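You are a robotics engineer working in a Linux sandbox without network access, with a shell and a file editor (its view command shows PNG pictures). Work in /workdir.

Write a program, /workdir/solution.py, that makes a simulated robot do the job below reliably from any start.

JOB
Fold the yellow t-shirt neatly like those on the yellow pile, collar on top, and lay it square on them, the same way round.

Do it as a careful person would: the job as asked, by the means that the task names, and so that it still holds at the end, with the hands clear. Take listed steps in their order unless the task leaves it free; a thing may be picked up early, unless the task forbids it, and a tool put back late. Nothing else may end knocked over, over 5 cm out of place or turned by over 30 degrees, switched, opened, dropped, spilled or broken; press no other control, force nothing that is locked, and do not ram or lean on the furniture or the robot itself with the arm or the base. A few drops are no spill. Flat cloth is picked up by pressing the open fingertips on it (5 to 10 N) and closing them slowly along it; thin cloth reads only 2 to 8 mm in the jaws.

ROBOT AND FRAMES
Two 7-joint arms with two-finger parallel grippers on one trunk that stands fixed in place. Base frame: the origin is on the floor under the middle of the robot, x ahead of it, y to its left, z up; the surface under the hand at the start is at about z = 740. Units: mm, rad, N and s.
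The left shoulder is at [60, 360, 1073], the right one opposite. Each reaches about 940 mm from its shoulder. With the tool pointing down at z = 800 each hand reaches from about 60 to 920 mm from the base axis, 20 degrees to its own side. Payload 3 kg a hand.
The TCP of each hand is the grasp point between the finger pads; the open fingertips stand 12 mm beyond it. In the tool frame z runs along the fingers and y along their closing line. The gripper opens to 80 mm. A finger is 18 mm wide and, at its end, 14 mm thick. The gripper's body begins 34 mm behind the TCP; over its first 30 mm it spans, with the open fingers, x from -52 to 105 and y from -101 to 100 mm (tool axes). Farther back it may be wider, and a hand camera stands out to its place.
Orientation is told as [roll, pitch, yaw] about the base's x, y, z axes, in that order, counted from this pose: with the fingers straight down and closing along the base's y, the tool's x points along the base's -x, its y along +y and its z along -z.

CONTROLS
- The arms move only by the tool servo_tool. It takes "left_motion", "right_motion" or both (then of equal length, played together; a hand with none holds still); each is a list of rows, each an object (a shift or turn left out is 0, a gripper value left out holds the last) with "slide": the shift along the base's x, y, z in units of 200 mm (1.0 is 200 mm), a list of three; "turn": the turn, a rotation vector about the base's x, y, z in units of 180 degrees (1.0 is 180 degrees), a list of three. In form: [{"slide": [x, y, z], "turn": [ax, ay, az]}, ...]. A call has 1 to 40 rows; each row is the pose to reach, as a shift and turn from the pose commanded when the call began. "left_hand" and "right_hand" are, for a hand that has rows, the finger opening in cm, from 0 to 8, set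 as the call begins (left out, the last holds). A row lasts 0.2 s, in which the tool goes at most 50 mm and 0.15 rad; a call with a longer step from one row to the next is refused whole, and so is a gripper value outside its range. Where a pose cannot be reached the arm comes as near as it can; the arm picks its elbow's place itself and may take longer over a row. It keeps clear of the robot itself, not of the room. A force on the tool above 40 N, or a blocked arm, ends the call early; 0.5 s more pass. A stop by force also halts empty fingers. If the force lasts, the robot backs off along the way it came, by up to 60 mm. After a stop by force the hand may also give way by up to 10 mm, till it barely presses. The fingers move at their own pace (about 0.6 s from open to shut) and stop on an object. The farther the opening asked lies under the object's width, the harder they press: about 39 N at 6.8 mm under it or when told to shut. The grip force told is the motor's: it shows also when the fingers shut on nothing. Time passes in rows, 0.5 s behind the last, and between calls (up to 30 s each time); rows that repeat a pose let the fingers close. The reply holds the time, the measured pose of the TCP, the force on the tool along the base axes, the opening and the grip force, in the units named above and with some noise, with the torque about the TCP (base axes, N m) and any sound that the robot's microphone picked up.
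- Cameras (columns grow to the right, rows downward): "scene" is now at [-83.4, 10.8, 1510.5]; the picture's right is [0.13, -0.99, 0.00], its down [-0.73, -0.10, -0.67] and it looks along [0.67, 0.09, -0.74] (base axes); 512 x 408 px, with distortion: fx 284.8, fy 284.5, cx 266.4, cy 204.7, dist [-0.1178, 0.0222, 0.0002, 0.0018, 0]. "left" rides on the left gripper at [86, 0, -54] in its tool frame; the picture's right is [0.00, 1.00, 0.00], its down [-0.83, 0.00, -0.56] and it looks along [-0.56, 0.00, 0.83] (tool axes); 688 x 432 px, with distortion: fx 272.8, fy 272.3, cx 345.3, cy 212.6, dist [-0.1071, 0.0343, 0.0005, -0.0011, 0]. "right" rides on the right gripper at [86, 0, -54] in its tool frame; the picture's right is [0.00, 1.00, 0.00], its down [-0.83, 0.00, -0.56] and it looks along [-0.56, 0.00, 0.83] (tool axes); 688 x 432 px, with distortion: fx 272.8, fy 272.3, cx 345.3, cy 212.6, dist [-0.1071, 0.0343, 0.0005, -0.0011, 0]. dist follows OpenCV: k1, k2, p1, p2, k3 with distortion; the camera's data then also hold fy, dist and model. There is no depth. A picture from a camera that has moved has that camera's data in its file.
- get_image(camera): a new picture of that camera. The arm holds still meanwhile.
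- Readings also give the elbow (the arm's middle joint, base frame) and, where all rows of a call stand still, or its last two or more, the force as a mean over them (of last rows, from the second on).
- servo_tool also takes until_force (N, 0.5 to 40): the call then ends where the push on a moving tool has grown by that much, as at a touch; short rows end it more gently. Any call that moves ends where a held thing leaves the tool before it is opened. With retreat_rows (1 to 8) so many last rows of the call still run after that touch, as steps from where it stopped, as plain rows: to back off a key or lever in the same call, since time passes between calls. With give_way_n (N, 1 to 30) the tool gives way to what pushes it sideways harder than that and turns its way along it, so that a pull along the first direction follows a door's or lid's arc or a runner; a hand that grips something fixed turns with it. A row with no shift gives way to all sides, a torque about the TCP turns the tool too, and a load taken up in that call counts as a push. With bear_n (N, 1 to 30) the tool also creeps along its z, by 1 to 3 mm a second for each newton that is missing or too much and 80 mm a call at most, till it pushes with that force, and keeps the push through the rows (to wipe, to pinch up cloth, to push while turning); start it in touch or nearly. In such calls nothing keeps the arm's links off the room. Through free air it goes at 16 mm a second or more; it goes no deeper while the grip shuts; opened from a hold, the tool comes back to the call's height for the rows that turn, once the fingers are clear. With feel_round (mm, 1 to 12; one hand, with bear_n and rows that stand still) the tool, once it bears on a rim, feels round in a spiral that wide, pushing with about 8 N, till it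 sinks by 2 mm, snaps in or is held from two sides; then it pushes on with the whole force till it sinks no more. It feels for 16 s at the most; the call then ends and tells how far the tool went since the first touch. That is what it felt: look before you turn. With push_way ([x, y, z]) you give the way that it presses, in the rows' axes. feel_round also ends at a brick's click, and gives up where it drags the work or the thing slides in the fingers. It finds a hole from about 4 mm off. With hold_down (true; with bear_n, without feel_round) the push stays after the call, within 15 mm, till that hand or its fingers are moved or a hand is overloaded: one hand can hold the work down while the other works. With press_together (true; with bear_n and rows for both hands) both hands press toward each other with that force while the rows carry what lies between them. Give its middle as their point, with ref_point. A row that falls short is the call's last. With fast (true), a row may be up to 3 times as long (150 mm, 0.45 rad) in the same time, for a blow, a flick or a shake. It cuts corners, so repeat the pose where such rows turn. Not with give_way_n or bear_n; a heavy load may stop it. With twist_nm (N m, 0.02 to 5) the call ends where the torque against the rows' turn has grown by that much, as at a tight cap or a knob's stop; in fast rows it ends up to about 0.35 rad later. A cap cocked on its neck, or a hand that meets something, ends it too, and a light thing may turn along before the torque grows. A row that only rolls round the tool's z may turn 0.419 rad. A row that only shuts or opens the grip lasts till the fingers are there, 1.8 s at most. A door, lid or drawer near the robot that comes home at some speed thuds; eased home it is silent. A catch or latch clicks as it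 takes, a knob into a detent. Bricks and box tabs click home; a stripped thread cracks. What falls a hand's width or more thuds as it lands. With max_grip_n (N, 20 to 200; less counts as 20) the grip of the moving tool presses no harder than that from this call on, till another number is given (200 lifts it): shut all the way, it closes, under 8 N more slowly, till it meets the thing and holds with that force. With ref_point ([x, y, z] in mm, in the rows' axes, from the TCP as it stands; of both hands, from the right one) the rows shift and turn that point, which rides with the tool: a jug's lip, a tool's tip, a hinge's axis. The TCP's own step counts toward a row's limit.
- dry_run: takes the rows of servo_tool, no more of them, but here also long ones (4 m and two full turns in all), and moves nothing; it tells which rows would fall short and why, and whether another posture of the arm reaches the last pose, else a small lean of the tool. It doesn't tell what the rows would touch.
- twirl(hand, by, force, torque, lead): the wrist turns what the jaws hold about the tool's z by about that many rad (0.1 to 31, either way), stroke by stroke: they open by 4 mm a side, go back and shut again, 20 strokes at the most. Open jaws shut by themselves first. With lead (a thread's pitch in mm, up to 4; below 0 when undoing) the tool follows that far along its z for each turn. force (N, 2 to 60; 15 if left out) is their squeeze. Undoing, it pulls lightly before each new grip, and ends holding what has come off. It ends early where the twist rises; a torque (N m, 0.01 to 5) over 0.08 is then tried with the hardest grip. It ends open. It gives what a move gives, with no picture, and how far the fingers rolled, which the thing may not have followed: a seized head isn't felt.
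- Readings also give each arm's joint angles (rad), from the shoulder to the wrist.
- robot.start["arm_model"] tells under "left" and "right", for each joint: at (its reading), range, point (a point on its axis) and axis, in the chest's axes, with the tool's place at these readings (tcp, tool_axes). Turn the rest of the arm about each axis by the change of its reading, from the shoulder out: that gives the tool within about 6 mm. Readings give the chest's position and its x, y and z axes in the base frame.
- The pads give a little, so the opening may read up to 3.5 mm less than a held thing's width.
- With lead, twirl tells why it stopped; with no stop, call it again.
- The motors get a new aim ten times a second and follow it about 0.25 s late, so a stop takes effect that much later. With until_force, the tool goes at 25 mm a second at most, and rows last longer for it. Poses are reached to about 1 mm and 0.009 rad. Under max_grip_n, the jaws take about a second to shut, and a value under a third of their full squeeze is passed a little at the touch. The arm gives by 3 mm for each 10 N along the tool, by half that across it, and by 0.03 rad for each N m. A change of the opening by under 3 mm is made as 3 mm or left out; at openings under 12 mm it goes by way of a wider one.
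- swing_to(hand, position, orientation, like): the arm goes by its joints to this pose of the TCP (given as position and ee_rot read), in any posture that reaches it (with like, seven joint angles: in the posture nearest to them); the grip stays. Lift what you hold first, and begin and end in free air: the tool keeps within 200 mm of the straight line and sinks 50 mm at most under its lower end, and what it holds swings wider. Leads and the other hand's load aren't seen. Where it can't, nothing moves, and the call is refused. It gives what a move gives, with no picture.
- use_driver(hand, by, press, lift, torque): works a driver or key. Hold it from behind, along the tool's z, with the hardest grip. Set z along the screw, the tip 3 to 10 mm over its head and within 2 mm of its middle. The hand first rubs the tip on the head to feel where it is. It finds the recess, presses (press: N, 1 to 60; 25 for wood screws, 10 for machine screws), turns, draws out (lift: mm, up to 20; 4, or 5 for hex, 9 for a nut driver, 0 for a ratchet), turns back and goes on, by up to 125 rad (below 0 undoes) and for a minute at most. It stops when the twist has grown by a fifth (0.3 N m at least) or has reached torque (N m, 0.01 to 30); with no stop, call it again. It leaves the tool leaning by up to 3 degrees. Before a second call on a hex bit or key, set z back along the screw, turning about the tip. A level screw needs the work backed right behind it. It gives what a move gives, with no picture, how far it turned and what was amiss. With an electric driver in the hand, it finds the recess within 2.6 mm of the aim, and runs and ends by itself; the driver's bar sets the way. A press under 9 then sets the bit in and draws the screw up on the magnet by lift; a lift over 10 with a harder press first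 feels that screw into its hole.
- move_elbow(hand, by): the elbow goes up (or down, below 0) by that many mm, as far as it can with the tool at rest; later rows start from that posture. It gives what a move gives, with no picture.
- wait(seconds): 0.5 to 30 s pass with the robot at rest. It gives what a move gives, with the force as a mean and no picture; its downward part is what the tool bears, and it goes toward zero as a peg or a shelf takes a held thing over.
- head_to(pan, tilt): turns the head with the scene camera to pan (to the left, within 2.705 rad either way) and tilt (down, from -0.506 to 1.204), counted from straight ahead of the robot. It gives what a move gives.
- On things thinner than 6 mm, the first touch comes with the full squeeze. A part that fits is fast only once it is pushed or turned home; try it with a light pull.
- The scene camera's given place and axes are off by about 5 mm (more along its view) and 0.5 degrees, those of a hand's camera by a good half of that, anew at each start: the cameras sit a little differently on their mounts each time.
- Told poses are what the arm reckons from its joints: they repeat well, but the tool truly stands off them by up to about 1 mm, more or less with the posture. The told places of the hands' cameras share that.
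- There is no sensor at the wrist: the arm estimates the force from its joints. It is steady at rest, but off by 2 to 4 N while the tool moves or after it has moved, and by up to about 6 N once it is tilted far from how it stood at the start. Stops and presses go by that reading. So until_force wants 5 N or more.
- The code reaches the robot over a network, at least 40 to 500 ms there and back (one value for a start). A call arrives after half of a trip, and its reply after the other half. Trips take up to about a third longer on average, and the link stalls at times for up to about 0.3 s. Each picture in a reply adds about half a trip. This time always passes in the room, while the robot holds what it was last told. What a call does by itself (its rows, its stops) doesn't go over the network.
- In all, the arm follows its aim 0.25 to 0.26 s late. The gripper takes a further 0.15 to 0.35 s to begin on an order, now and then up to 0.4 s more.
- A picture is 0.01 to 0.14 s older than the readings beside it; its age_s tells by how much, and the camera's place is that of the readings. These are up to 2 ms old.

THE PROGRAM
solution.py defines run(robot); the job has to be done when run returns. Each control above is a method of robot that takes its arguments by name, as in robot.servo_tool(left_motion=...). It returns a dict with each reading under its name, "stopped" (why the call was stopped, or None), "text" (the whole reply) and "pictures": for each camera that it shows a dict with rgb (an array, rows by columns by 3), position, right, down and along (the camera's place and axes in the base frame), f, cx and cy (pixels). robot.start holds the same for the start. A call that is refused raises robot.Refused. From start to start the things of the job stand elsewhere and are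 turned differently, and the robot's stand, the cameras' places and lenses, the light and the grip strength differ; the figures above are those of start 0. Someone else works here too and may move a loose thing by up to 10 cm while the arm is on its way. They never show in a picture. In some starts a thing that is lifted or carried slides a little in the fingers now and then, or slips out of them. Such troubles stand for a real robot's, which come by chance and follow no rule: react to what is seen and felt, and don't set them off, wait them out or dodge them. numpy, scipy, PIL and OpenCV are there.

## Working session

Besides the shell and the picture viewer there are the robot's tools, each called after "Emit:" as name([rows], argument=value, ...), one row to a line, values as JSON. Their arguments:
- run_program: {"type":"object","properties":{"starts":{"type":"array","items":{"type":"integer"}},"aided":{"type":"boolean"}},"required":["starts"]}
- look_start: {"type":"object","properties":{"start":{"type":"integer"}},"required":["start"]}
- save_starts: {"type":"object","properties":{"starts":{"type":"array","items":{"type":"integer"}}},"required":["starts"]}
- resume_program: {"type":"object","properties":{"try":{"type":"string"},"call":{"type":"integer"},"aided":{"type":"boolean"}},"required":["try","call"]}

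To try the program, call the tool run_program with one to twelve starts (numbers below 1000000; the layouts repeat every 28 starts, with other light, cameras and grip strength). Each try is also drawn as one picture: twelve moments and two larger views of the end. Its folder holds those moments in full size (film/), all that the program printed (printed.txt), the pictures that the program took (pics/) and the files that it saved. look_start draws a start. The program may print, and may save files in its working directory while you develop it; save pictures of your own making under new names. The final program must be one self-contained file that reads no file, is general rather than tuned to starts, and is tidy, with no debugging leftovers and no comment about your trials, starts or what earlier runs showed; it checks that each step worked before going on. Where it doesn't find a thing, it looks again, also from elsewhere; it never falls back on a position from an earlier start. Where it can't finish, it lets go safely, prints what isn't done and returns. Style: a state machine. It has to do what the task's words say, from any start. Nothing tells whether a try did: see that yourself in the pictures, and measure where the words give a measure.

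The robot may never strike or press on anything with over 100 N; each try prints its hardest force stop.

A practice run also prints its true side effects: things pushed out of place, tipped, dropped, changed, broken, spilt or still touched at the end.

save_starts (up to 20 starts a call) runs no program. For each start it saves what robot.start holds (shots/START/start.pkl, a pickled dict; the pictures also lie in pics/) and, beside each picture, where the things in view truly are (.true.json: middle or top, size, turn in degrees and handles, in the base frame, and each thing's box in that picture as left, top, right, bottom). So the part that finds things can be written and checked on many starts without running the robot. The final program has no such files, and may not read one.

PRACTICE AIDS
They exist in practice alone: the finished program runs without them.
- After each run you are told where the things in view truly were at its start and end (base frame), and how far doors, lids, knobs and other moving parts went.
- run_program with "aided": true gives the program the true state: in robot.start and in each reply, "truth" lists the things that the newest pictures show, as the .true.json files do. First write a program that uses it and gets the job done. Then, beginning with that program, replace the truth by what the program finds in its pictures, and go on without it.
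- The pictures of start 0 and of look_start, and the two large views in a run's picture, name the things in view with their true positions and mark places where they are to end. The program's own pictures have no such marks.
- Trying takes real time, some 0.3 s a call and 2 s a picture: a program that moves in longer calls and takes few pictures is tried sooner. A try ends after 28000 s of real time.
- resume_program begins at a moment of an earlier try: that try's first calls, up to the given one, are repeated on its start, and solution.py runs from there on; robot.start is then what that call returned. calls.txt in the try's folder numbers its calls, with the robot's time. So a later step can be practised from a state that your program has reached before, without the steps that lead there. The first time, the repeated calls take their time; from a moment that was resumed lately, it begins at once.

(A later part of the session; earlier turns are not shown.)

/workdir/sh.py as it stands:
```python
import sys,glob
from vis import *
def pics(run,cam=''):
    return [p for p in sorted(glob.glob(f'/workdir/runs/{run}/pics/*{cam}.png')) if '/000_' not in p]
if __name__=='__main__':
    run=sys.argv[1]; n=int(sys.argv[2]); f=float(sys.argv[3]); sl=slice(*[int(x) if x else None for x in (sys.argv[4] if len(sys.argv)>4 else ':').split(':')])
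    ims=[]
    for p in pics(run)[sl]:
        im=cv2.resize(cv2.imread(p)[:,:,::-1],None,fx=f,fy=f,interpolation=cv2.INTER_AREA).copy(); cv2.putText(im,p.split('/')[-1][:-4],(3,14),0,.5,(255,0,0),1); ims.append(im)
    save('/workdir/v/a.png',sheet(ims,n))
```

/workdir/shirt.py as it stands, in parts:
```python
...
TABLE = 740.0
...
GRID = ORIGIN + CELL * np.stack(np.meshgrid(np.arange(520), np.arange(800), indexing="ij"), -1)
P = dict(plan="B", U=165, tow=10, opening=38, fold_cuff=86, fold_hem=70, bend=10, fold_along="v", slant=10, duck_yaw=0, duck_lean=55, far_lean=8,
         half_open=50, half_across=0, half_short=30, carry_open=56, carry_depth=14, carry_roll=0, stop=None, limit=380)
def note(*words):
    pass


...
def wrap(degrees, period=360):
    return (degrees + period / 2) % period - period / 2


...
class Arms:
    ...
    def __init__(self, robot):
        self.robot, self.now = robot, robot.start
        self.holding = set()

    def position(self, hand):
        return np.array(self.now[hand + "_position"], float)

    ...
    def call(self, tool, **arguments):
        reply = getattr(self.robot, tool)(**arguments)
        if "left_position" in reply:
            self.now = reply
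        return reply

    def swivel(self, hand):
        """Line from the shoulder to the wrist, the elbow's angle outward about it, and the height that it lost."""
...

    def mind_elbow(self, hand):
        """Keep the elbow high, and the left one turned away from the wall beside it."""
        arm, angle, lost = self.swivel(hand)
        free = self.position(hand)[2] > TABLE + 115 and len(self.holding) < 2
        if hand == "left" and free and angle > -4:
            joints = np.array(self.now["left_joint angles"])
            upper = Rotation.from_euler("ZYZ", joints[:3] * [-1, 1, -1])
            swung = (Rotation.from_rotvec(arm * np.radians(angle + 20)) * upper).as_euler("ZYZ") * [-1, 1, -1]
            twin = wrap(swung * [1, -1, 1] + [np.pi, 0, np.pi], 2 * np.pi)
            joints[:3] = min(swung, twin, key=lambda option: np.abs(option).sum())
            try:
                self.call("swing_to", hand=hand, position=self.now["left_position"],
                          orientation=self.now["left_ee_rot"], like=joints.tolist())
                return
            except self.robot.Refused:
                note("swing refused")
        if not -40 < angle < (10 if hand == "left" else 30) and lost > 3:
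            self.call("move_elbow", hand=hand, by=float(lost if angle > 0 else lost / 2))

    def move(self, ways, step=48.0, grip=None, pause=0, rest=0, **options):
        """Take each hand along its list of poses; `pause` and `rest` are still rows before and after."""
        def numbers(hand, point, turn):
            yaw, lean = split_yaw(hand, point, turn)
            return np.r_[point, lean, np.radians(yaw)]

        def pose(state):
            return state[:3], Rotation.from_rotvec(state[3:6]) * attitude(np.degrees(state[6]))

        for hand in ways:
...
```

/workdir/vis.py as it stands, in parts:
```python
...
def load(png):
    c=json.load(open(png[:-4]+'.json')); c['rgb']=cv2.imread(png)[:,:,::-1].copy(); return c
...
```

```bash
cd /workdir && sed -n 520,1000p shirt.py
```

```text
        mask = min(found, key=lambda m: np.linalg.norm(GRID[m].mean(0) - around))
        angle = heading(GRID[mask].mean(0) - GRID[mask & high.red].mean(0))
        return Block(mask, angle)

    def measure_basket(self, shot, around):
        plan = shot.plan(RIM)
        table = np.any(blobs(plan.table, 3000), 0) & self.top
        solid = morph(convex(table) & ~table & plan.seen, cv2.MORPH_OPEN, 25)
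        mask = convex(min(blobs(solid, 20000), key=lambda m: np.linalg.norm(GRID[m].mean(0) - around)))
        middle, sides, angle = cv2.minAreaRect(GRID[mask].astype(np.float32))
        self.basket = Frame(middle, wrap(angle + 90 * (sides[1] > sides[0]), 180))
        self.basket_width = min(sides)
        self.to_basket = distance_map(mask)
        note("basket", np.round(middle), np.round(sides), "%.1f" % self.basket.angle)

    # ---- handling

    def low_pose(self, hand, point, yaw):
        """Cost and pitch of a pose with the fingertips on the table, within reach and clear of the basket."""
        if abs(yaw - easy_yaw(hand, point)) > WRIST:
            return 1e3, 0
        point = at(point, TABLE + 12)
        options = []
        for pitch in range(-18, 31, 4):
            turn = attitude(yaw, pitch)
            corners = point + turn.apply(BODY)
            overlap = np.minimum(RIM + 5 - corners[:, 2], 8 - value_at(self.to_basket, corners)).max()
            strain = extension(hand, point, turn) - 705
            options.append((0.8 * abs(pitch) + 5 * max(overlap, 0) + 8 * max(strain, 0), pitch))
        return min(options)

    def plan_pinch(self, hand, point, closing, fuss=1.0, end=None, turned=0):
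        """The best pinch at a point, closing along about this heading; it is to go to `end`, turned so far."""
        options = []
        for yaw in usable(hand, point, closing - 90 + np.arange(0, 360, 15)):
            cost, pitch = self.low_pose(hand, point, yaw)
            cost += fuss * abs(wrap(yaw + 90 - closing, 180))
            twist = 0
            if end is not None and cost < 1e3:
                extra, twist = min((0.8 * abs(t) + self.low_pose(hand, end, yaw + turned + t)[0], t)
                                   for t in (0, -15, 15, -30, 30, -60, 60))
                cost += extra
            options.append(Pinch(cost, point, yaw, pitch, yaw + turned + twist))
        return min(options, key=lambda pinch: pinch.cost)

    def pinch(self, pinches, opening, thickness=4):
        """Press the open fingertips on the cloth and close them."""
        arms, ways = self.arms, {}
        for hand, (cost, point, yaw, pitch, _) in pinches.items():
            note("pinch", hand, np.round(point), "cost %.0f yaw %.0f pitch %d end %.0f" % (cost, yaw, pitch, _))
            ways[hand] = [reaching(hand, at(point, TABLE + 170), yaw)]
            ways[hand] += [(at(point, TABLE + z), attitude(yaw, pitch)) for z in (90, 34 + thickness, 15 + thickness)]
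        arms.move(ways, grip={h: opening for h in pinches})
        arms.stay(pinches, rows=4, bear_n=8)
        if not arms.close(pinches, bear_n=8):
            raise Setback("a pinch caught nothing")

    def let_go(self, hands, opening=36):
        arms = self.arms
        ways = {h: [(arms.position(h) + [0, 0, 40], None), (arms.position(h) + [0, 0, 110], None)] for h in hands}
        arms.move(ways, grip={h: opening for h in hands}, pause=4)

    def pair(self):
        """Middle, heading and length of the line from the right hand to the left."""
        left, right = (self.arms.position(h) for h in HANDS)
        return (left + right) / 2, 90 + wrap(heading(left - right) - 90), np.linalg.norm((left - right)[:2])

    def carry(self, stages, **options):
        """Move both hands as a pair; a stage is middle, heading, length, both yaws and both least leans."""
        middle, line, span = self.pair()
        last = np.r_[middle, line, span, [self.arms.yaw(h) for h in HANDS], 0, 0]
        ways = {h: [] for h in HANDS}
        for stage in map(np.hstack, stages):
            for state in np.linspace(last, stage, int(abs(stage[3] - last[3]) / 22) + 2)[1:]:
                for i, h in enumerate(HANDS):
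                    point = state[:3] + at(SIDE[h] * state[4] / 2 * toward(state[3]), 0)
                    ways[h].append(reaching(h, point, state[5 + i], state[7 + i]))
            last = stage
        self.arms.move(ways, **options)

    def tighten(self, most):
        """Part the hands till the cloth between them is taut; gives the distance at which it hangs straight."""
        arms = self.arms
        _, line, span = self.pair()
        extra = at(toward(line), 0) * max(most - span, 10) / 2
        taut = arms.move({h: [(arms.position(h) + SIDE[h] * extra, None)] for h in HANDS}, step=5, until_force=6)
        note("span %.0f -> %.0f" % (span, self.pair()[2]))
        return self.pair()[2] - (18 if taut else 8)

    def lay_out(self, end, line, end_yaws, hang, most):
        """Lift the shirt by both hands, draw it taut and trail it onto the table till the hands are at `end`."""
        middle, first, span = self.pair()
        yaws = np.array([self.arms.yaw(h) for h in HANDS])
        end_yaws = np.array([end_yaws[h] for h in HANDS])
        across = line > 135
        drag = toward(line - 90 if across else 180)
        held = min(line, 115)
        early = first + (held - first) / 4
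        self.carry([(middle + [0, 0, 110], early, span - 6, yaws + early - first, (8, 8)),
                    ((610, -40, TABLE + hang + 80), held, span - 10, end_yaws + held - line, (20, 15))])
        span = self.tighten(most)
        self.shot("scene")

        def stage(before, height):
            duck = across * min(height / 300, 1)
            return (at(end - before * drag, TABLE + height), line, span, end_yaws - [P["duck_yaw"] * duck, 0],
                    (12 + (P["duck_lean"] - 12) * duck, P["far_lean"] if duck > 0.3 else 8))

        self.carry([stage(hang + P["tow"] + 10, hang + 45)], rest=3)
        self.carry([stage(hang + P["tow"], hang), stage(hang / 2 + P["tow"], hang / 2),
                    stage(35 + P["tow"], 50), stage(0, 27)], step=35)
        self.let_go(HANDS)
        self.lies_around = end - LENGTH / 2 * drag
        return span

    def swing_over(self, hinges, ends, yaws):
        """Carry each hand in an arc over its hinge point to its end point."""
        arms, ways = self.arms, {}
        for hand, hinge in hinges.items():
            start, end, first = arms.position(hand), ends[hand], arms.yaw(hand)
            rise = 0.85 * np.linalg.norm(start[:2] - hinge)
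            ways[hand] = []
            for t in np.linspace(0, 1, 11)[1:]:
                across = (1 - np.cos(np.pi * t)) / 2
                point = start + (end - start) * across
                point[2] = max(point[2], TABLE + 15 + rise * np.sin(np.pi * t))
                ways[hand].append(reaching(hand, point, first + (yaws[hand] - first) * across))
        arms.move(ways, step=30, rest=1)

    def slide_basket(self, goal):
        """Take the basket by its right wall and slide it to this frame."""
        arms, hand = self.arms, "left"
        for _ in range(4):
            basket = self.basket
            if np.linalg.norm(basket.origin - goal.origin) < 18 and abs(wrap(basket.angle - goal.angle, 180)) < 8:
                return
            wall = [self.basket_width / 2 - 6, 0]

            def pose(frame, z):
                return at(frame.world(wall), z), attitude(frame.angle)

            arms.move({hand: [pose(basket, RIM + 70), pose(basket, RIM + 20), pose(basket, RIM - 16)]}, grip={hand: 56})
            arms.stay([hand], grip={hand: 0})
            note("basket wall", arms.now[hand + "_finger_gap"])
            if arms.now[hand + "_finger_gap"] > 1.5:
                arms.move({hand: [pose(basket, RIM - 14), pose(goal, RIM - 14), pose(goal, RIM - 16)]}, step=25)
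            self.let_go([hand], 56)
            self.measure_basket(self.look(hand, goal.origin - [0, 60], 420), goal.origin)
        raise Setback("the basket would not slide")

    # ---- states

    def survey(self):
        arms = self.arms
        arms.move({"left": [self.viewpoint("left", (540, 180), 520)],
                   "right": [self.viewpoint("right", (540, -330), 520)]}, rest=1)
        plan = self.shot("right").plan(TABLE)
        table = blobs(plan.table, 100000)[0]
        self.near = np.median([GRID[:, j, 0][table[:, j]].min() for j in np.flatnonzero(table.any(0))])
        self.top = (GRID[..., 0] > self.near + 3) & (GRID[..., 0] < self.near + 700)
        self.top &= GRID[..., 1] > GRID[table][:, 1].min()
        things = [GRID[m].mean(0) for m in blobs(plan.cloth & self.top, 8000)]
        heap, pile = max(things, key=lambda p: p[1]), min(things, key=lambda p: p[1])
        arms.move({"left": [self.viewpoint("left", heap, 450)],
                   "right": [self.viewpoint("right", pile, 400)]}, rest=1)
        self.pile = self.measure_pile(self.shot("right"), pile)
        shot = self.shot("left")
        table = blobs(shot.plan(TABLE).table & self.top, 50000)[0]
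        self.left_edge = np.median([GRID[i, :, 1][table[i]].max() for i in np.flatnonzero(table.any(1))])
        self.top &= GRID[..., 1] < self.left_edge + 20
        self.measure_basket(shot, heap)
        self.heap = GRID[self.shirt_in(shot.plan(RIM + 15))].mean(0)
        note("near", self.near, "left", self.left_edge, self.pile, "heap", self.heap.round())
        return self.pick_up

    def pick_up(self):
        arms, hand = self.arms, "left"
        if value_at(self.to_basket, [self.heap])[0] < 0:
            arms.move({hand: [reaching(hand, at(self.heap, z), 0) for z in (RIM + 80, RIM + 8)]}, grip={hand: 80})
            if not arms.close([hand]):
                raise Setback("the grip in the basket caught nothing")
        else:
            hand = "right"
            self.pinch({hand: self.plan_pinch(hand, self.heap, 135, fuss=0.1)}, 60, thickness=16)
        arms.move({hand: [reaching(hand, at(self.heap, 1150), -45 * (hand == "right") * SIDE[hand], least=10)]})
        self.regrasps = []
        return self.shake_out

    def lowest_point(self, holder):
        """Let the free hand face the hanging shirt's lower end and find it with two cameras."""
        arms, hand = self.arms, OTHER[holder]
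        top = arms.position(holder)
        scene = self.shot("scene")
        sheet = np.array([[top[0], top[1] + dy, z] for dy in range(-120, 121, 5) for z in range(900, int(top[2]), 5)])
        sheet = sheet[scene.shows_cloth(sheet)]
        if len(sheet) < 100:
            raise Setback("nothing hangs from the hand")
        low = np.sort(sheet[:, 2])[3]
        ahead = sideways(hand).apply(DOWN[:, 2])
        arms.move({hand: [(at(top, low) - 250 * ahead, sideways(hand))]}, grip={hand: 80})
        steps = np.arange(-150, 150, 5.0)
        cloud = np.stack(np.meshgrid(top[0] + steps, top[1] + steps, low + np.arange(-80, 100, 5.0)), -1).reshape(-1, 3)
        for camera in (hand, "scene"):
            cloud = cloud[self.shot(camera).shows_cloth(cloud)]
        if len(cloud) < 50:
            raise Setback("the lower end of the shirt was not found")
        low = np.sort(cloud[:, 2])[5]
        return at(np.median(cloud[cloud[:, 2] < low + 14], 0), low + 18), ahead

    def hang_point(self, holder):
        return np.array([560, -20, 1450] if holder == "left" else [590, -190, 1450])

    def shake_out(self):
        """Pass the shirt from hand to hand by its lowest point till it hangs between two far corners."""
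        arms = self.arms
        holder = min(arms.holding)
        hand, top = OTHER[holder], self.hang_point(holder)
        if abs(arms.now["head pan, tilt"][1] - 0.5) > 0.05:
            arms.call("head_to", pan=-0.1, tilt=0.5)
        arms.move({holder: [(top, sideways(holder, -50))],
                   hand: [((top[0] - 60, top[1] + SIDE[hand] * 280, 1170), sideways(hand))]}, grip={hand: 80}, rest=2)
        if holder == "right" and self.basket_home is None:
            return self.make_room
        tip, ahead = self.lowest_point(holder)
        arms.move({hand: [(tip - 100 * ahead, None), (tip + 5 * ahead, None)]}, step=45)
        if not arms.close([hand]):
            arms.move({hand: [(tip - 200 * ahead, None)]}, grip={hand: 80}, pause=3)
            return self.shake_out
        self.regrasps.append(hand)
        self.span = np.linalg.norm(tip - arms.position(holder))
        note("regrasp", len(self.regrasps), hand, "length %.0f" % self.span)
        if len(self.regrasps) >= 3 and self.span > 425 or len(self.regrasps) >= 4 and self.span > 350:
            return self.find_corner
        arms.move({h: [((top[0], -70 + SIDE[h] * 0.4 * self.span, 1300), sideways(h, -45))] for h in HANDS})
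        arms.stay([holder], rows=4, grip={holder: 80})
        return self.shake_out

    def make_room(self):
        """Slide the emptied basket to the table's left edge."""
        self.measure_basket(self.look("left", self.basket.origin, 420), self.basket.origin)
        self.basket_home = self.basket
        self.slide_basket(Frame((self.basket.origin[0], min(self.left_edge, 500) - self.basket_width / 2 - 10), 0))
        return self.shake_out

    def find_corner(self):
        """Lay the shirt down as a triangle, keep the hem's corner and take the triangle's tip."""
        arms, half = self.arms, 0.47 * self.span
        x, y = max(self.near + 30, 400), -50
        arms.move({h: [((560, y + SIDE[h] * 0.9 * half, 1250), sideways(h, -40)),
                       reaching(h, (x + 270, y + SIDE[h] * half, 1080), -80 * SIDE[h], least=20)] for h in HANDS}, rest=2)
        arms.move({h: [reaching(h, (x + dx, y + SIDE[h] * half, z), -85 * SIDE[h], least=6)
                       for dx, z in ((230, 1010), (40, 830), (0, 795))] for h in HANDS}, step=35)
        arms.call("head_to", pan=-0.15, tilt=0.8)
        points = GRID[self.shirt_in(self.shot("scene").plan(TABLE + 8))]
        tip = (points[points[:, 0] > points[:, 0].max() - 45][:, 1].mean() - y) / half
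        keeper = self.regrasps[0]
        if self.span > 425 and tip * SIDE[keeper] < -0.15:
            keeper = OTHER[keeper]
        hand = OTHER[keeper]
        note("hem hand", keeper, "apex at %.2f" % tip)
        self.let_go([hand], 60)
        shot = self.look(hand, (x + 150, y + SIDE[hand] * 20), 400, -60 * SIDE[hand])
        mask = self.shirt_in(shot.plan(TABLE + 8))
        held = arms.position(keeper)[:2]
        points = GRID[mask] - held
        distance = np.linalg.norm(points, axis=1)
        angle = np.degrees(np.arctan2(points[:, 0], points[:, 1] * SIDE[hand]))
        edge = angle[(distance > 150) & (distance < 300)].max()
        on_edge = (distance > 100) & (distance < 310) & (distance * np.radians(edge - angle) < 22)
        corner = points[on_edge][distance[on_edge].argmax()]
        along = unit(corner)
        outward = perp(along) * -SIDE[hand]
        spot = held + along * max(np.linalg.norm(corner) - 35, 200)
        band = np.abs((GRID[mask] - spot) @ along) < 8
        spot = spot + outward * (((GRID[mask][band] - spot) @ outward).max() - 6)
        note("corner", (held + corner).round(), "spot", spot.round())
        yaw = easy_yaw(hand, spot) + wrap(heading(outward) - 90 - easy_yaw(hand, spot), 180)
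        self.pinch({hand: Pinch(0, spot, yaw, self.low_pose(hand, spot, yaw)[1], yaw)}, 36, thickness=8)
        span = self.lay_out(np.array([max(self.near + 30, 370), y]), 90, {h: -85 * SIDE[h] for h in HANDS}, 390, 340)
        self.expected = [0] if span < 300 else [100 * SIDE[hand]]
        self.holds = ["first"]
        return self.inspect

    def inspect(self):
        """See how the shirt lies and choose what it needs next."""
        plan = self.look("right", self.lies_around).plan(TABLE + 6)
        mask = self.shirt_in(plan)
        score, guess = search_outline(mask, plan.red & mask, self.expected)
        self.shirt = shirt = Spread(mask, guess)
        self.face_up = area(plan.red & mask) > 300
        note("inspect %.0f up %d" % (score, self.face_up), shirt)
        if score < 950:
            raise Setback("the shirt does not lie open")
        in_place = self.holds[-1] in ("hem across", "top across")
        if in_place and not self.face_up and shirt.overlap > 0.85:
            self.folded = 0
            return self.fold_side
        if P["plan"] == "A" or self.holds[-1] == "first" or shirt.overlap < 0.7:
            return self.take_shoulders
        return self.take_hem

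    def take_pair(self, spots, end, line, fuss, hang, most):
        """Pinch two points of one end, the hands so chosen that the shirt ends face down if it can; lay it out."""
        arms, shirt, options = self.arms, self.shirt, []
        for order in (spots, spots[::-1]):
            points = dict(zip(HANDS, shirt.world(order)))
            between = points["left"] - points["right"]
            first = 90 + wrap(heading(between) - 90)
            if abs(first - 90) > 125:
                continue
            body = shirt.world([0, LENGTH / 2]) - points["right"]
            stays = (perp(between) @ body > 0) == (line > 135)
            pinches = {h: self.plan_pinch(h, points[h], shirt.angle, fuss,
                                          end + SIDE[h] * toward(line) * np.linalg.norm(between) / 2, line - first)
                       for h in HANDS}
            cost = sum(p.cost for p in pinches.values()) + max(0, 100 - crowding(points)[1])
            options.append((cost + 400 * (self.face_up == stays and line > 135), pinches, points))
        cost, pinches, points = min(options, key=lambda option: option[0])
        near, room = crowding(points)
        note("pair cost %.0f room %.0f" % (cost, room))
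        if room > 135:
            self.pinch(pinches, P["opening"])
        else:
            far = OTHER[near]
            arms.move({far: [parked(far)]})
            self.pinch({near: pinches[near]}, P["opening"])
            arm, turned = points[near] - points[far], 0
            while crowding(points)[1] < 180 and abs(turned) < 70:
                turned -= 3 * SIDE[near]
                points[near] = points[far] + 0.94 * np.linalg.norm(arm) * toward(heading(arm) + turned)
            arms.move({near: [(arms.position(near) + [0, 0, 50], None),
                              reaching(near, at(points[near], TABLE + 70), arms.yaw(near) + turned, least=15)]})
            self.pinch({far: pinches[far]}, P["opening"])
        self.lay_out(end, line, {h: pinches[h].end_yaw for h in HANDS}, hang, most)

    def trail_end(self, half_span, length):
        """Where the hands end when they trail the shirt to the left, between the pile and the end of their reach."""
        slant = 336 * np.sin(np.radians(P["slant"]))
        x = np.clip(self.near + 245 + slant, 580, max(680, self.near + 194 + slant))
        far = np.array([x, 0]) - half_span * toward(180 - P["slant"]) - shoulder("right")[:2]
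        farthest = np.sqrt(850 ** 2 - far[0] ** 2) - far[1]
        return np.array([x, max(min(farthest, 120), GRID[self.pile.mask][:, 1].max() + length + 25)])

    def take_shoulders(self):
        across = P["plan"] == "A"
        spots = [self.shirt.shoulder(side, P["U"]) for side in (-1, 1)]
        note("shoulders", np.round(spots).tolist())
        end = self.trail_end(P["U"], 355) if across else (max(self.near + 75, 410), -50)
        self.take_pair(spots, np.array(end), 180 - P["slant"] if across else 90, 1.0, 345, 2 * P["U"] + 70)
        self.expected = [90 if across else 180]
        self.holds.append("top across" if across else "top")
        return self.inspect

    def take_hem(self):
        spots = [self.shirt.hem(side) for side in (-1, 1)]
        self.take_pair(spots, self.trail_end(143, 400), 180 - P["slant"], 0.6, 390, 340)
        self.expected = [-90]
        self.holds.append("hem across")
        return self.inspect

    def fold_side(self):
        """Fold the nearer side in, or else the other one, by its sleeve and the hem's corner."""
        shirt = self.shirt
        side = -self.folded or (1 if shirt.u[0] < 0 else -1)
        lines = np.array([P["fold_cuff"], P["fold_hem"]], float)
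        hands = HANDS if shirt.v[1] > 0 else HANDS[::-1]
        places = shirt.world(shirt.inner)
        allowed = (places[:, 0] > self.near + 14) & (np.linalg.norm(places - shoulder(hands[0])[:2], axis=1) < 860)
        spots = [shirt.corner([0.7 * side, 0.7], shirt.inner[allowed]), shirt.hem(side)]
        if self.folded:
            u, v = shirt.points.T
            levels = np.arange(40, 341, 20)
            slope, first = np.polyfit(levels, [(-side * u[np.abs(v - level) < 4]).max() for level in levels], 1)
            note("first fold at hem %.0f at collar %.0f" % (first, first + slope * LENGTH))
            lines -= 0.7 * (first + slope * np.array(spots)[:, 1] - lines - 3)
        closing = shirt.angle + 90 * (P["fold_along"] == "u")
        pinches = {h: self.plan_pinch(h, shirt.world(spot), closing) for h, spot in zip(hands, spots)}
        note("side", side, np.round(spots).tolist(), lines.round())
        self.pinch(pinches, P["opening"])
        hinges, ends, yaws = {}, {}, {}
        for h, (u, v), line in zip(hands, spots, lines):
            skew = wrap(pinches[h].yaw + 90 - closing, 180)
            gathered = P["opening"] / 2 * abs(toward(pinches[h].yaw + 90) @ shirt.u)
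            flap = abs(u) - gathered - line
            hinges[h] = shirt.world([side * line, v])
            ends[h] = at(shirt.world([side * (line - flap + P["bend"]), v]), TABLE + 26 + 5 * abs(self.folded))
            yaws[h] = pinches[h].yaw - skew
        self.swing_over(hinges, ends, yaws)
        self.let_go(HANDS)
        plan = self.look("right", shirt.world([0, LENGTH / 2]), 420).plan(TABLE + 8)
        if self.folded:
            self.strip = Block(self.shirt_in(plan), shirt.angle)
            note("strip", self.strip)
            return self.fold_in_half
        self.folded = side
        self.shirt = Spread(self.shirt_in(plan), shirt, side)
        note("one side", self.shirt)
        return self.fold_side

    def fold_in_half(self):
        strip, hand = self.strip, "right"
        if P["half_across"]:
            depth, closing, grip = 16, strip.angle + 90, 16
        else:
            depth, closing, grip = 12, strip.angle, 12 + P["half_open"] / 2
        end = strip.world([0, strip.length - P["half_short"] - grip])
        pinch = self.plan_pinch(hand, strip.world([0, depth]), closing, end=end)
        self.pinch({hand: pinch}, P["half_open"], thickness=10)
        self.swing_over({hand: strip.middle}, {hand: at(end, TABLE + 38)}, {hand: pinch.end_yaw})
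        self.let_go([hand], 44)
        shot = self.look(hand, strip.world([0, 0.75 * strip.length]), 360)
        self.packet = Block(self.shirt_in(shot.plan(TABLE + 16)), strip.angle)
        note("packet", self.packet)
        return self.stack

    def stack(self):
        arms, packet, hand = self.arms, self.packet, "right"
        self.pile = pile = self.measure_pile(self.look(hand, self.pile.middle, 400), self.pile.middle)
        note("pile", pile)
        depth = P["carry_depth"]
        pinch = self.plan_pinch(hand, packet.world([0, depth]), packet.angle, 3.0,
                                pile.world([0, depth]), wrap(pile.angle - packet.angle + 180))
        self.pinch({hand: pinch}, P["carry_open"], thickness=22)
        hang = packet.length - depth
        arms.move({hand: [reaching(hand, at(packet.world([0, along * hang]), TABLE + 15 + up * hang), pinch.yaw)
                          for along, up in ((0.15, 0.35), (0.4, 0.75), (0.75, 1.0), (0.8, 1.4))]}, step=30)
        self.shot("scene")
        yaw = pinch.yaw + wrap(pile.angle - packet.angle + 180)

        def pose(along, z):
            return reaching(hand, at(pile.world([0, along]), z), yaw)

        arms.move({hand: [pose(pile.length + 25, PILE_TOP + hang + 45)]}, step=30, rest=4)
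        self.shot("scene")
        arms.move({hand: [pose(pile.length + 15, PILE_TOP + hang - 5), pose(55, PILE_TOP + 60),
                          pose(depth, PILE_TOP + 28)]}, step=20, rest=1)
        self.shot("scene")
        self.let_go([hand], 56)
        plan = self.look(hand, pile.middle, 360).plan(PILE_TOP + 12)
        mask = min(blobs(plan.cloth, 20000), key=lambda m: np.linalg.norm(GRID[m].mean(0) - pile.middle))
        note("result", Block(mask, pile.angle))
        return self.return_basket

    def return_basket(self):
        self.measure_basket(self.look("left", self.basket.origin - [0, 60], 420), self.basket.origin)
        self.slide_basket(self.basket_home)
        return None

    def recover(self):
        arms = self.arms
        if len(arms.holding) == 2:
            arms.stay(["left"], rows=4, grip={"left": 60})
        arms.move({h: [(arms.position(h) + [0, 0, 12], None)] for h in HANDS})
        arms.move({h: [reaching(h, at(arms.position(h), max(arms.position(h)[2], 1000)), arms.yaw(h), least=15)]
                   for h in HANDS}, grip={h: 60 for h in HANDS if h not in arms.holding}, pause=3)
        if arms.holding:
            self.regrasps = []
            return self.shake_out
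        mask = self.shirt_in(self.look("right", (self.near + 250, -50), 520).plan(TABLE + 15))
        points = GRID[distance_map(mask) < -22]
        self.heap = points[np.argmin(np.linalg.norm(points - (560, -300), axis=1))]
        return self.pick_up


def run(robot):
    job = Job(robot)
    state, setbacks = job.survey, 0
    while state and job.arms.now["time"] < P["limit"] and setbacks < 5:
        note("STATE", state.__name__)
        try:
            state = state()
        except Setback as trouble:
            note("SETBACK", trouble)
            state, setbacks = job.recover, setbacks + 1
        if state and state.__name__ == P["stop"]:
            break
```

```bash
cd /workdir && ls runs | tail -20; grep -h "RES" runs/010_start*/log.txt | head -60; grep -B2 -A1 "STOP" runs/010_start19/log.txt | cut -c1-330 | head -20
```

```text
008_start6
008_start8
009_start0
009_start13
009_start14
009_start16
009_start19
009_start21
009_start22
009_start26
009_start3
009_start6
009_start7
009_start9
010_start0
010_start13
010_start16
010_start19
010_start26
010_start6
# RES 414.0 10 0 55 8 [680.  44.] worst 3 a move was stopped: stopped in row 19 (right hand): the forc
# RES 414.0 10 45 60 8 [680.  44.] worst 3 a move was stopped: stopped in row 19 (right hand): the forc
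# RES 414.0 10 45 60 35 [680.  44.] worst 3 a move was stopped: stopped in row 19 (right hand): the forc
# RES 414.0 0 45 60 8 [659.  55.] worst 29 ok
# RES 414.0 5 45 70 8 [680.  28.] worst 1 ok
# RES 414.0 5 0 70 8 [680.  28.] worst 57 a move was stopped: stopped in row 12 (left hand): the arm w
# RES 414.0 15 0 55 8 [695.  30.] worst 5 a move was stopped: stopped in row 19 (right hand): the forc
# RES 414.0 0 60 70 30 [659.  55.] worst 88 a hand fell short of its goal
# RES 266.0 10 0 55 8 [580. 120.] worst 1 ok
# RES 266.0 10 45 60 8 [580. 120.] worst 2 ok
# RES 266.0 10 45 60 35 [580. 120.] worst 2 ok
# RES 266.0 0 45 60 8 [580. 120.] worst 2 ok
# RES 266.0 5 45 70 8 [580. 120.] worst 389 a move was stopped: stopped in row 1 (left hand): the arm wa
# RES 266.0 5 0 70 8 [580. 120.] worst 313 a hand fell short of its goal
# RES 266.0 15 0 55 8 [598. 120.] worst 101 a move was stopped: stopped in row 10 (left hand): the arm w
# RES 266.0 0 60 70 30 [580. 120.] worst 98 a move was stopped: stopped in row 2 (left hand): the arm wa
# RES 464.0 10 0 55 8 [716. -40.] worst 4 a move was stopped: stopped in row 19 (right hand): the forc
# RES 464.0 10 45 60 8 [716. -40.] worst 2 ok
# RES 464.0 10 45 60 35 [716. -40.] worst 1 ok
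# RES 464.0 0 45 60 8 [680.  15.] worst 2 ok
# RES 464.0 5 45 70 8 [687.  13.] worst 2 ok
# RES 464.0 5 0 70 8 [687.  13.] worst 25 a move was stopped: stopped in row 14 (left hand): the arm w
# RES 464.0 15 0 55 8 [ 745. -111.] worst 5 ok
# RES 464.0 0 60 70 30 [680.  15.] worst 54 a hand fell short of its goal
# RES 362.0 10 0 55 8 [665.  72.] worst 4 a move was stopped: stopped in row 19 (right hand): the forc
# RES 362.0 10 45 60 8 [665.  72.] worst 4 a move was stopped: stopped in row 19 (right hand): the forc
# RES 362.0 10 45 60 35 [665.  72.] worst 4 a move was stopped: stopped in row 19 (right hand): the forc
# RES 362.0 0 45 60 8 [607. 120.] worst 233 a hand fell short of its goal
# RES 362.0 5 45 70 8 [636. 106.] worst 4 a move was stopped: stopped in row 19 (right hand): the forc
# RES 362.0 5 0 70 8 [636. 106.] worst 5 a move was stopped: stopped in row 19 (right hand): the forc
# RES 362.0 15 0 55 8 [680.  61.] worst 4 a move was stopped: stopped in row 19 (right hand): the forc
# RES 362.0 0 60 70 30 [607. 120.] worst 2 ok
# RES 412.0 10 0 55 8 [680.  44.] worst 4 a move was stopped: stopped in row 19 (right hand): the forc
# RES 412.0 10 45 60 8 [680.  44.] worst 4 a move was stopped: stopped in row 19 (right hand): the forc
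# RES 412.0 10 45 60 35 [680.  44.] worst 6 a move was stopped: stopped in row 19 (right hand): the forc
# RES 412.0 0 45 60 8 [657.  58.] worst 3 ok
# RES 412.0 5 45 70 8 [680.  28.] worst 2 ok
# RES 412.0 5 0 70 8 [680.  28.] worst 3 a move was stopped: stopped in row 19 (right hand): the forc
# RES 412.0 15 0 55 8 [693.  35.] worst 7 a move was stopped: stopped in row 19 (right hand): the forc
# RES 412.0 0 60 70 30 [657.  58.] worst 3 a move was stopped: stopped in row 19 (right hand): the forc
# RES 316.0 10 0 55 8 [619. 120.] worst 1 ok
# RES 316.0 10 45 60 8 [619. 120.] worst 1 ok
# RES 316.0 10 45 60 35 [619. 120.] worst 2 ok
# RES 316.0 0 45 60 8 [580. 120.] worst 2 ok
# RES 316.0 5 45 70 8 [590. 120.] worst 9 ok
# RES 316.0 5 0 70 8 [590. 120.] worst 2 ok
# RES 316.0 15 0 55 8 [648. 119.] worst 6 a move was stopped: stopped in row 19 (right hand): the forc
# RES 316.0 0 60 70 30 [580. 120.] worst 1 ok
[17] t=30.1 real=148   L(554,81,1210) g79.9 F(-2,-2,0) R(667,-162,1210) g79.9 F(3,1,2) E (78,349,1399) (165,-325,1380) Q 0.49,-0.19,0.02,2.04,0.00,0.94,-0.62 0.36,0.09,-0.05,1.67,0.01,1.14,-1.70
[18] t=33.5 real=152   L(455,-307,1175) g79.9 F(-2,-2,-2) R(733,-356,1175) g79.9 F(0,1,3) E (163,210,1344) (224,-351,1355) Q 0.92,0.34,0.12,1.76,-0.13,0.10,0.96 0.13,0.27,-0.15,1.48,0.05,1.25,-2.99
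[19] t=38.2 real=157   L(526,93,769) g79.9 F(-3,-0,1) R(802,45,768) g79.9 F(-1,1,5) E (269,255,1301) (346,-203,1095) Q 0.47,0.54,-0.01,2.37,-0.38,-0.06,0.66 0.50,1.25,-0.01,1.00,0.02,0.44,-2.47 STOP stopped in row 19 (right hand): the force on the tool passed its limit at 40 N (the readings are from after the stop); the commande
# RES 362.0 10 0 55 8 [665.  72.] worst 4 a move was stopped: stopped in row 19 (right hand): the forc
--
[22] t=45.6 real=165   L(455,-307,1175) g79.9 F(-2,0,-4) R(733,-357,1175) g79.9 F(-0,-1,1) E (195,223,1337) (224,-341,1355) Q 0.65,0.38,0.35,1.72,-0.82,0.02,0.76 0.27,0.28,-0.32,1.48,0.10,1.25,-3.02
[23] t=46.6 real=166 move_elbow hand=left by=4.8757242142254995 L(455,-307,1175) g79.9 F(-2,0,-4) R(733,-357,1175) g79.9 F(-0,-1,1) E (195,223,1337) (224,-341,1355) Q 0.65,0.38,0.35,1.72,-0.82,0.02,0.76 0.27,0.28,-0.32,1.48,0.10,1.25,-3.02
[24] t=51.2 real=171   L(526,95,767) g79.9 F(-2,-1,-2) R(802,44,768) g79.9 F(-1,1,5) E (293,297,1293) (340,-193,1093) Q 0.22,0.58,0.14,2.27,-1.11,0.03,1.19 0.56,1.25,-0.10,1.00,0.16,0.45,-2.54 STOP stopped in row 19 (right hand): the force on the tool passed its limit at 40 N (the readings are from after the stop); the commanded
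# RES 362.0 10 45 60 8 [665.  72.] worst 4 a move was stopped: stopped in row 19 (right hand): the forc
--
[27] t=56.8 real=177   L(553,81,1210) g79.9 F(-2,1,-2) R(666,-162,1211) g79.9 F(1,1,3) E (38,260,1383) (161,-318,1381) Q -0.61,-0.38,0.99,2.02,0.42,1.01,-0.90 0.68,0.09,-0.38,1.67,0.04,1.14,-1.72
[28] t=59.8 real=180   L(455,-307,1175) g79.9 F(-2,-1,-4) R(733,-356,1175) g79.9 F(0,1,3) E (78,152,1325) (162,-351,1383) Q -1.38,-0.48,2.39,1.66,1.23,0.15,-0.86 0.45,0.07,-0.45,1.94,0.04,0.55,-2.98
[29] t=66.1 real=186   L(526,93,769) g79.9 F(-3,1,-0) R(802,44,768) g79.9 F(-0,1,4) E (25,35,1070) (331,-178,1090) Q -1.22,-1.50,1.88,2.26,1.96,1.12,-0.68 0.65,1.27,-0.24,0.99,0.40,0.46,-2.66 STOP stopped in row 19 (right hand): the force on the tool passed its limit at 40 N (the readings are from after the stop); the commanded 
# RES 362.0 10 45 60 35 [665.  72.] worst 4 a move was stopped: stopped in row 19 (right hand): the forc
--
[36] t=78.9 real=200 move_elbow hand=left by=31.037737027758823 L(553,82,1210) g79.9 F(-3,0,-2) R(666,-163,1210) g79.9 F(0,1,0) E (27,215,1364) (160,-314,1380) Q -0.83,-0.53,1.11,2.00,0.62,1.10,-1.04 0.83,0.10,-0.54,1.67,0.06,1.14,-1.74
[37] t=84.0 real=205   L(459,-290,1175) g79.9 F(0,-1,-3) R(742,-315,1175) g79.9 F(-1,1,3) E (150,194,1340) (235,-314,1345) Q 1.17,0.36,-0.23,1.89,-0.25,-0.34,0.44 0.49,0.35,-0.53,1.42,0.19,1.29,-3.09
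[38] t=88.7 real=209   L(497,116,768) g79.9 F(-2,-0,0) R(774,90,768) g79.9 F(1,2,4) E (259,252,1308) (318,-161,1091) Q 0.53,0.51,-0.10,2.50,-0.38,-0.19,0.68 0.72,1.27,-0.25,1.00,0.40,0.45,-2.68 STOP stopped in row 19 (right hand): the force on the tool passed its limit at 40 N (the readings are from after the stop); the commande
# RES 362.0 5 45 70 8 [636. 106.] worst 4 a move was stopped: stopped in row 19 (right hand): the forc
--
```

```bash
cd /workdir && python - <<'E'
s=open('shirt.py').read()
old=s[s.index('    def mind_elbow(self, hand):'):s.index('    def move(self, ways')]
new='''    def mind_elbow(self, hand):
        """Keep the elbow high, and the left one turned away from a wall close beside it."""
        arm, angle, lost = self.swivel(hand)
        free = self.position(hand)[2] > TABLE + 115 and len(self.holding) < 2
        if hand == "left" and self.wall_close and free:
            joints = np.array(self.now["left_joint angles"])
            upper = Rotation.from_euler("ZYZ", joints[:3] * [-1, 1, -1])

            def cost(swivel, angles):
                return max(swivel + 8, 0) / 10 + abs(swivel + 18) / 60 + 2 * max(np.abs(angles).max() - 1.0, 0)

            options = []
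            for goal in range(-18, 1, 3):
                swung = (Rotation.from_rotvec(arm * np.radians(angle - goal)) * upper).as_euler("ZYZ") * [-1, 1, -1]
                twin = wrap(swung * [1, -1, 1] + [np.pi, 0, np.pi], 2 * np.pi)
                options += [(cost(goal, angles), angles.tolist()) for angles in (swung, twin)]
            best, angles = min(options)
            if best < cost(angle, joints[:3]) - 0.7:
                try:
                    self.call("swing_to", hand=hand, position=self.now["left_position"],
                              orientation=self.now["left_ee_rot"], like=angles + joints[3:].tolist())
                    return
                except self.robot.Refused:
                    note("swing refused")
        if not -40 < angle < (8 if hand == "left" else 30) and lost > 2:
            self.call("move_elbow", hand=hand, by=float(lost if angle > 0 else lost / 2))

'''
s=s.replace(old,new)
s=s.replace('''        self.holding = set()

    def position''','''        self.holding = set()
        self.wall_close = True

    def position''')
s=s.replace('''        self.top &= GRID[..., 1] < self.left_edge + 20
''','''        self.top &= GRID[..., 1] < self.left_edge + 20
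        arms.wall_close = self.left_edge < 540
        if self.near > 440:
            P.update(slant=3, duck_yaw=45, duck_lean=60)
''')
open('shirt.py','w').write(s)
E
cat brief.py seq.py; for a in "0 20 up A" "16 -60 down B" "13 100 up B"; do python mock.py $a 2>&1 | tail -4; done
python - <<'E'
import pickle,json,glob
for s in range(28):
    t=json.load(open(glob.glob(f'/workdir/shots/{s}/pics/*scene.true.json')[0]))
    print(s, str(t)[:0], end=' ')
E
grep -h "# near" runs/00[789]*/log.txt | cut -c1-140 | sort -u | head -40
```

```text
import sys,re,glob
run=sys.argv[1]; n=int(sys.argv[2]) if len(sys.argv)>2 else 900
for d in sorted(glob.glob(f'runs/{run}_start*'),key=lambda s:int(s.split('start')[1])):
    if len(sys.argv)>3 and d.split('start')[1] not in sys.argv[3:]: continue
    out=[];t=0;pic=-1
    for l in open(d+'/log.txt'):
        m=re.match(r'\[(\d+)\] t=([\d.]+)',l)
        if m:
            t=float(m[2]); c=m[1]
            if 'STOP' in l and 'until_force' not in l: out.append('STOP@'+c)
            if 'SHORT' in l: out.append('SHORT@'+c)
        if l.startswith('  PIC'): pic=int(l.split()[1])
        if l.startswith('# '):
            l=l[2:].strip()
            if l.startswith('STATE'): out.append(f'|{l[6:]}@{t:.0f}/p{pic+1}')
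            elif l.startswith(('pinch','near ','corner','VARIANT')) and not l.startswith('near fold'): pass
            elif l.startswith('regrasp'): w=l.split(); out.append(w[2][0]+w[4])
            else: out.append(l.replace('SETBACK','!!').replace('the ','').replace('overlap ','').replace('face_up','up'))
    print(d.split('start')[1]+':',' '.join(out)[:n]); print()
import sys,json,re
from vis import *
from sh import pics
from lib0 import balance
def truths(run):
    T={}
    for l in open(f'runs/{run}/log.txt'):
        if l.startswith('  PIC'):
            w=l.split(None,3); T[int(w[1])]=json.loads(w[3])
    return T
def tile(run,i,X=(300,900),Y=(-500,200),s=2.5,z=746,raw=False):
    ps=pics(run); cam=load(ps[i]); g=balance(cam['rgb']); k=1.0/max(np.percentile(cam['rgb'],90)/200,.5); cam['rgb']=np.clip(cam['rgb']*g*k,0,255).astype(np.uint8)
    t=[x for x in truths(run).get(i,[]) if x['name']=='yellow t-shirt']
    W,H=int((Y[1]-Y[0])/s),int((X[1]-X[0])/s)
    if raw or 'scene' in ps[i]:
        c=project(cam,t[0]['centre']) if t else np.array([256,200]); f=1.25
        M=np.array([[f,0,W/2-f*c[0]],[0,f,H/2-f*c[1]]]); im=cv2.warpAffine(cam['rgb'],M,(W,H),flags=cv2.INTER_CUBIC)
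        px=lambda q:M@np.r_[project(cam,q),1]
    else:
        im=top(cam,z,X,Y,s); px=lambda q:((Y[1]-q[1])/s,(X[1]-q[0])/s)
    if t:
        for k,q in enumerate(t[0]['own_corners']+[t[0]['neck']]):
            a,b=px(q); cv2.putText(im,'0123N'[k],(int(a)-4,int(b)+4),0,.4,(255,0,0) if k<2 else (255,255,255),1)
    cv2.putText(im,f"{run.split('start')[1]} p{i}",(3,12),0,.45,(255,0,255),1)
    return im
if __name__=='__main__':
    ims=[]
    for a in sys.argv[3:]:
        st,r=a.split(':'); run=f'{sys.argv[1]}_start{st}'
        for part in r.split(','):
            lo,hi=(part.split('-')*2)[:2]
            ims+=[tile(run,i) for i in range(int(lo),min(int(hi)+1,len(pics(run))))]
    save('v/a.png',sheet(ims,int(sys.argv[2])))
  File "/workdir/mock.py", line 38, in <module>
    st,angle,face,plan=int(sys.argv[1]),float(sys.argv[2]),int(sys.argv[3]),sys.argv[4]
                                                           ~~~^^^^^^^^^^^^^
ValueError: invalid literal for int() with base 10: 'up'
  File "/workdir/mock.py", line 38, in <module>
    st,angle,face,plan=int(sys.argv[1]),float(sys.argv[2]),int(sys.argv[3]),sys.argv[4]
                                                           ~~~^^^^^^^^^^^^^
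ValueError: invalid literal for int() with base 10: 'down'
  File "/workdir/mock.py", line 38, in <module>
    st,angle,face,plan=int(sys.argv[1]),float(sys.argv[2]),int(sys.argv[3]),sys.argv[4]
                                                           ~~~^^^^^^^^^^^^^
ValueError: invalid literal for int() with base 10: 'up'
0  1  2  3  4  5  6  7  8  9  10  11  12  13  14  15  16  17  18  19  20  21  22  23  24  25  26  27  # near 262.0 left 468.0 Block(429,-559 a16.5 177x217 out1 fill0.95) heap [561. 110.]
# near 266.0 left 470.0 Block(422,-555 a-0.5 176x215 out1 fill0.95) heap [503. 170.]
# near 266.0 left 470.0 Block(480,-672 a-11.5 180x217 out1 fill0.93) heap [489. 105.]
# near 278.0 limits 126.0 -450.0 Block(618,-559 a18.7 175x213 out1 fill0.94) heap [550. 252.]
# near 280.0 limits -22.0 -576.0 Block(482,-672 a-11.4 179x213 out1 fill0.94) heap [495. 104.]
# near 280.0 limits 196.0 -306.0 Block(465,-421 a-29.6 180x215 out2 fill0.94) heap [542. 310.]
# near 280.0 limits 74.0 -466.0 Block(424,-555 a-0.3 176x214 out1 fill0.95) heap [509. 171.]
# near 280.0 limits 96.0 -422.0 Block(594,-539 a27.6 176x215 out1 fill0.94) heap [596. 208.]
# near 282.0 limits 126.0 -442.0 Block(666,-553 a20.8 174x210 out1 fill0.95) heap [551. 250.]
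# near 282.0 limits 18.0 -450.0 Block(431,-559 a16.0 178x215 out2 fill0.94) heap [566. 110.]
# near 282.0 limits 48.0 -554.0 Block(651,-661 a14.1 177x214 out1 fill0.94) heap [578. 172.]
# near 310.0 limits 108.0 -420.0 Block(522,-538 a27.9 176x213 out1 fill0.94) heap [606. 216.]
# near 314.0 limits 118.0 -362.0 Block(491,-465 a11.4 176x213 out1 fill0.94) heap [588. 245.]
# near 314.0 limits 130.0 -436.0 Block(607,-528 a-7.7 176x212 out1 fill0.94) heap [621. 234.]
# near 316.0 left 512.0 Block(631,-469 a13.8 174x214 out1 fill0.94) heap [648. 190.]
# near 316.0 limits 90.0 -364.0 Block(633,-469 a13.9 175x211 out1 fill0.94) heap [653. 190.]
# near 316.0 limits 90.0 -364.0 Block(634,-469 a14.0 174x212 out1 fill0.94) heap [653. 190.]
# near 358.0 left 466.0 Block(754,-595 a-24.3 184x217 out1 fill0.94) heap [649. 102.]
# near 358.0 left 466.0 Block(761,-657 a-26.8 182x217 out1 fill0.93) heap [674. 105.]
# near 358.0 limits -4.0 -484.0 Block(754,-594 a-24.1 182x217 out1 fill0.94) heap [654. 102.]
# near 358.0 limits -4.0 -546.0 Block(761,-656 a-26.7 181x217 out1 fill0.93) heap [679. 105.]
# near 358.0 limits 148.0 -400.0 Block(695,-517 a24.0 179x218 out1 fill0.94) heap [659. 245.]
# near 360.0 left 464.0 Block(755,-637 a-9.3 179x214 out2 fill0.94) heap [628. 177.]
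# near 360.0 limits 64.0 -544.0 Block(755,-637 a-8.9 178x215 out1 fill0.94) heap [633. 178.]
# near 362.0 left 472.0 Block(717,-579 a17.4 175x215 out1 fill0.94) heap [691. 111.]
# near 362.0 limits 136.0 -374.0 Block(563,-473 a8.7 174x211 out1 fill0.94) heap [692. 248.]
# near 362.0 limits 56.0 -546.0 Block(628,-655 a18.3 178x213 out1 fill0.94) heap [603. 154.]
# near 362.0 limits 8.0 -470.0 Block(720,-578 a17.3 176x214 out1 fill0.94) heap [696. 111.]
# near 414.0 left 514.0 Block(740,-592 a27.0 173x214 out1 fill0.94) heap [704. 160.]
# near 414.0 left 518.0 Block(565,-614 a-4.5 179x218 out2 fill0.94) heap [671. 140.]
# near 414.0 left 518.0 Block(765,-633 a30.7 172x214 out0 fill0.94) heap [711. 188.]
# near 414.0 limits 10.0 -524.0 Block(567,-614 a-4.5 179x214 out2 fill0.95) heap [675. 140.]
# near 414.0 limits 40.0 -476.0 Block(741,-591 a26.8 174x213 out1 fill0.94) heap [709. 161.]
# near 414.0 limits 40.0 -476.0 Block(742,-591 a26.9 174x213 out1 fill0.95) heap [708. 160.]
# near 464.0 left 472.0 Block(719,-668 a20.3 179x219 out1 fill0.94) heap [694. 112.]
# near 464.0 limits 6.0 -554.0 Block(719,-667 a20.4 179x219 out1 fill0.94) heap [698. 113.]
```

```bash
cd /workdir && for a in "0 20 1 A" "16 -60 0 B" "13 100 1 B"; do python mock.py $a 2>&1 | tail -4; done; grep "# near" runs/007*/log.txt | sed 's/log.txt:# near//; s/limits.*Block/Block/' | cut -c1-80;  grep "# near" runs/00[89]*/log.txt | sed 's/log.txt:# near//' | cut -c1-80
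```

```text
# pair cost 475 room 316
# pinch right [818. -81.] cost 62 yaw 140 pitch 18 end 201
# pair cost 66 room 134
time 251.40000000000003
# pair cost 178 room 279
# pinch left [879.  93.] cost 86 yaw -195 pitch 30 end -108
# pinch right [ 879. -191.] cost 93 yaw 150 pitch 26 end 222
time 266.2
# pair cost 6 room 145
# pair cost 413 room 277
# pair cost 16 room 97
time 283.6
runs/007_start0/ 414.0 Block(741,-591 a26.8 174x213 out1 fill0.94) heap [709. 16
runs/007_start13/ 280.0 Block(482,-672 a-11.4 179x213 out1 fill0.94) heap [495. 
runs/007_start14/ 358.0 Block(761,-656 a-26.7 181x217 out1 fill0.93) heap [679. 
runs/007_start16/ 464.0 Block(719,-667 a20.4 179x219 out1 fill0.94) heap [698. 1
runs/007_start19/ 362.0 Block(720,-578 a17.3 176x214 out1 fill0.94) heap [696. 1
runs/007_start21/ 360.0 Block(755,-637 a-8.9 178x215 out1 fill0.94) heap [633. 1
runs/007_start22/ 280.0 Block(424,-555 a-0.3 176x214 out1 fill0.95) heap [509. 1
runs/007_start25/ 362.0 Block(628,-655 a18.3 178x213 out1 fill0.94) heap [603. 1
runs/007_start26/ 414.0 Block(567,-614 a-4.5 179x214 out2 fill0.95) heap [675. 1
runs/007_start3/ 358.0 Block(754,-594 a-24.1 182x217 out1 fill0.94) heap [654. 1
runs/007_start6/ 316.0 Block(634,-469 a14.0 174x212 out1 fill0.94) heap [653. 19
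runs/007_start7/ 282.0 Block(431,-559 a16.0 178x215 out2 fill0.94) heap [566. 11
runs/008_start0/ 414.0 limits 40.0 -476.0 Block(742,-591 a26.9 174x213 out1 fill
runs/008_start1/ 280.0 limits 96.0 -422.0 Block(594,-539 a27.6 176x215 out1 fill
runs/008_start10/ 282.0 limits 126.0 -442.0 Block(666,-553 a20.8 174x210 out1 fi
runs/008_start12/ 280.0 limits 196.0 -306.0 Block(465,-421 a-29.6 180x215 out2 f
runs/008_start15/ 358.0 limits 148.0 -400.0 Block(695,-517 a24.0 179x218 out1 fi
runs/008_start17/ 310.0 limits 108.0 -420.0 Block(522,-538 a27.9 176x213 out1 fi
runs/008_start18/ 362.0 limits 136.0 -374.0 Block(563,-473 a8.7 174x211 out1 fil
runs/008_start20/ 282.0 limits 48.0 -554.0 Block(651,-661 a14.1 177x214 out1 fil
runs/008_start24/ 314.0 limits 118.0 -362.0 Block(491,-465 a11.4 176x213 out1 fi
runs/008_start27/ 314.0 limits 130.0 -436.0 Block(607,-528 a-7.7 176x212 out1 fi
runs/008_start6/ 316.0 limits 90.0 -364.0 Block(633,-469 a13.9 175x211 out1 fill
runs/008_start8/ 278.0 limits 126.0 -450.0 Block(618,-559 a18.7 175x213 out1 fil
runs/009_start0/ 414.0 left 514.0 Block(740,-592 a27.0 173x214 out1 fill0.94) he
runs/009_start13/ 266.0 left 470.0 Block(480,-672 a-11.5 180x217 out1 fill0.93) 
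runs/009_start14/ 358.0 left 466.0 Block(761,-657 a-26.8 182x217 out1 fill0.93) 
runs/009_start16/ 464.0 left 472.0 Block(719,-668 a20.3 179x219 out1 fill0.94) h
runs/009_start19/ 362.0 left 472.0 Block(717,-579 a17.4 175x215 out1 fill0.94) h
runs/009_start21/ 360.0 left 464.0 Block(755,-637 a-9.3 179x214 out2 fill0.94) h
runs/009_start22/ 266.0 left 470.0 Block(422,-555 a-0.5 176x215 out1 fill0.95) h
runs/009_start26/ 414.0 left 518.0 Block(565,-614 a-4.5 179x218 out2 fill0.94) h
runs/009_start3/ 358.0 left 466.0 Block(754,-595 a-24.3 184x217 out1 fill0.94) h
runs/009_start6/ 316.0 left 512.0 Block(631,-469 a13.8 174x214 out1 fill0.94) he
runs/009_start7/ 262.0 left 468.0 Block(429,-559 a16.5 177x217 out1 fill0.95) he
runs/009_start9/ 414.0 left 518.0 Block(765,-633 a30.7 172x214 out0 fill0.94) he
```

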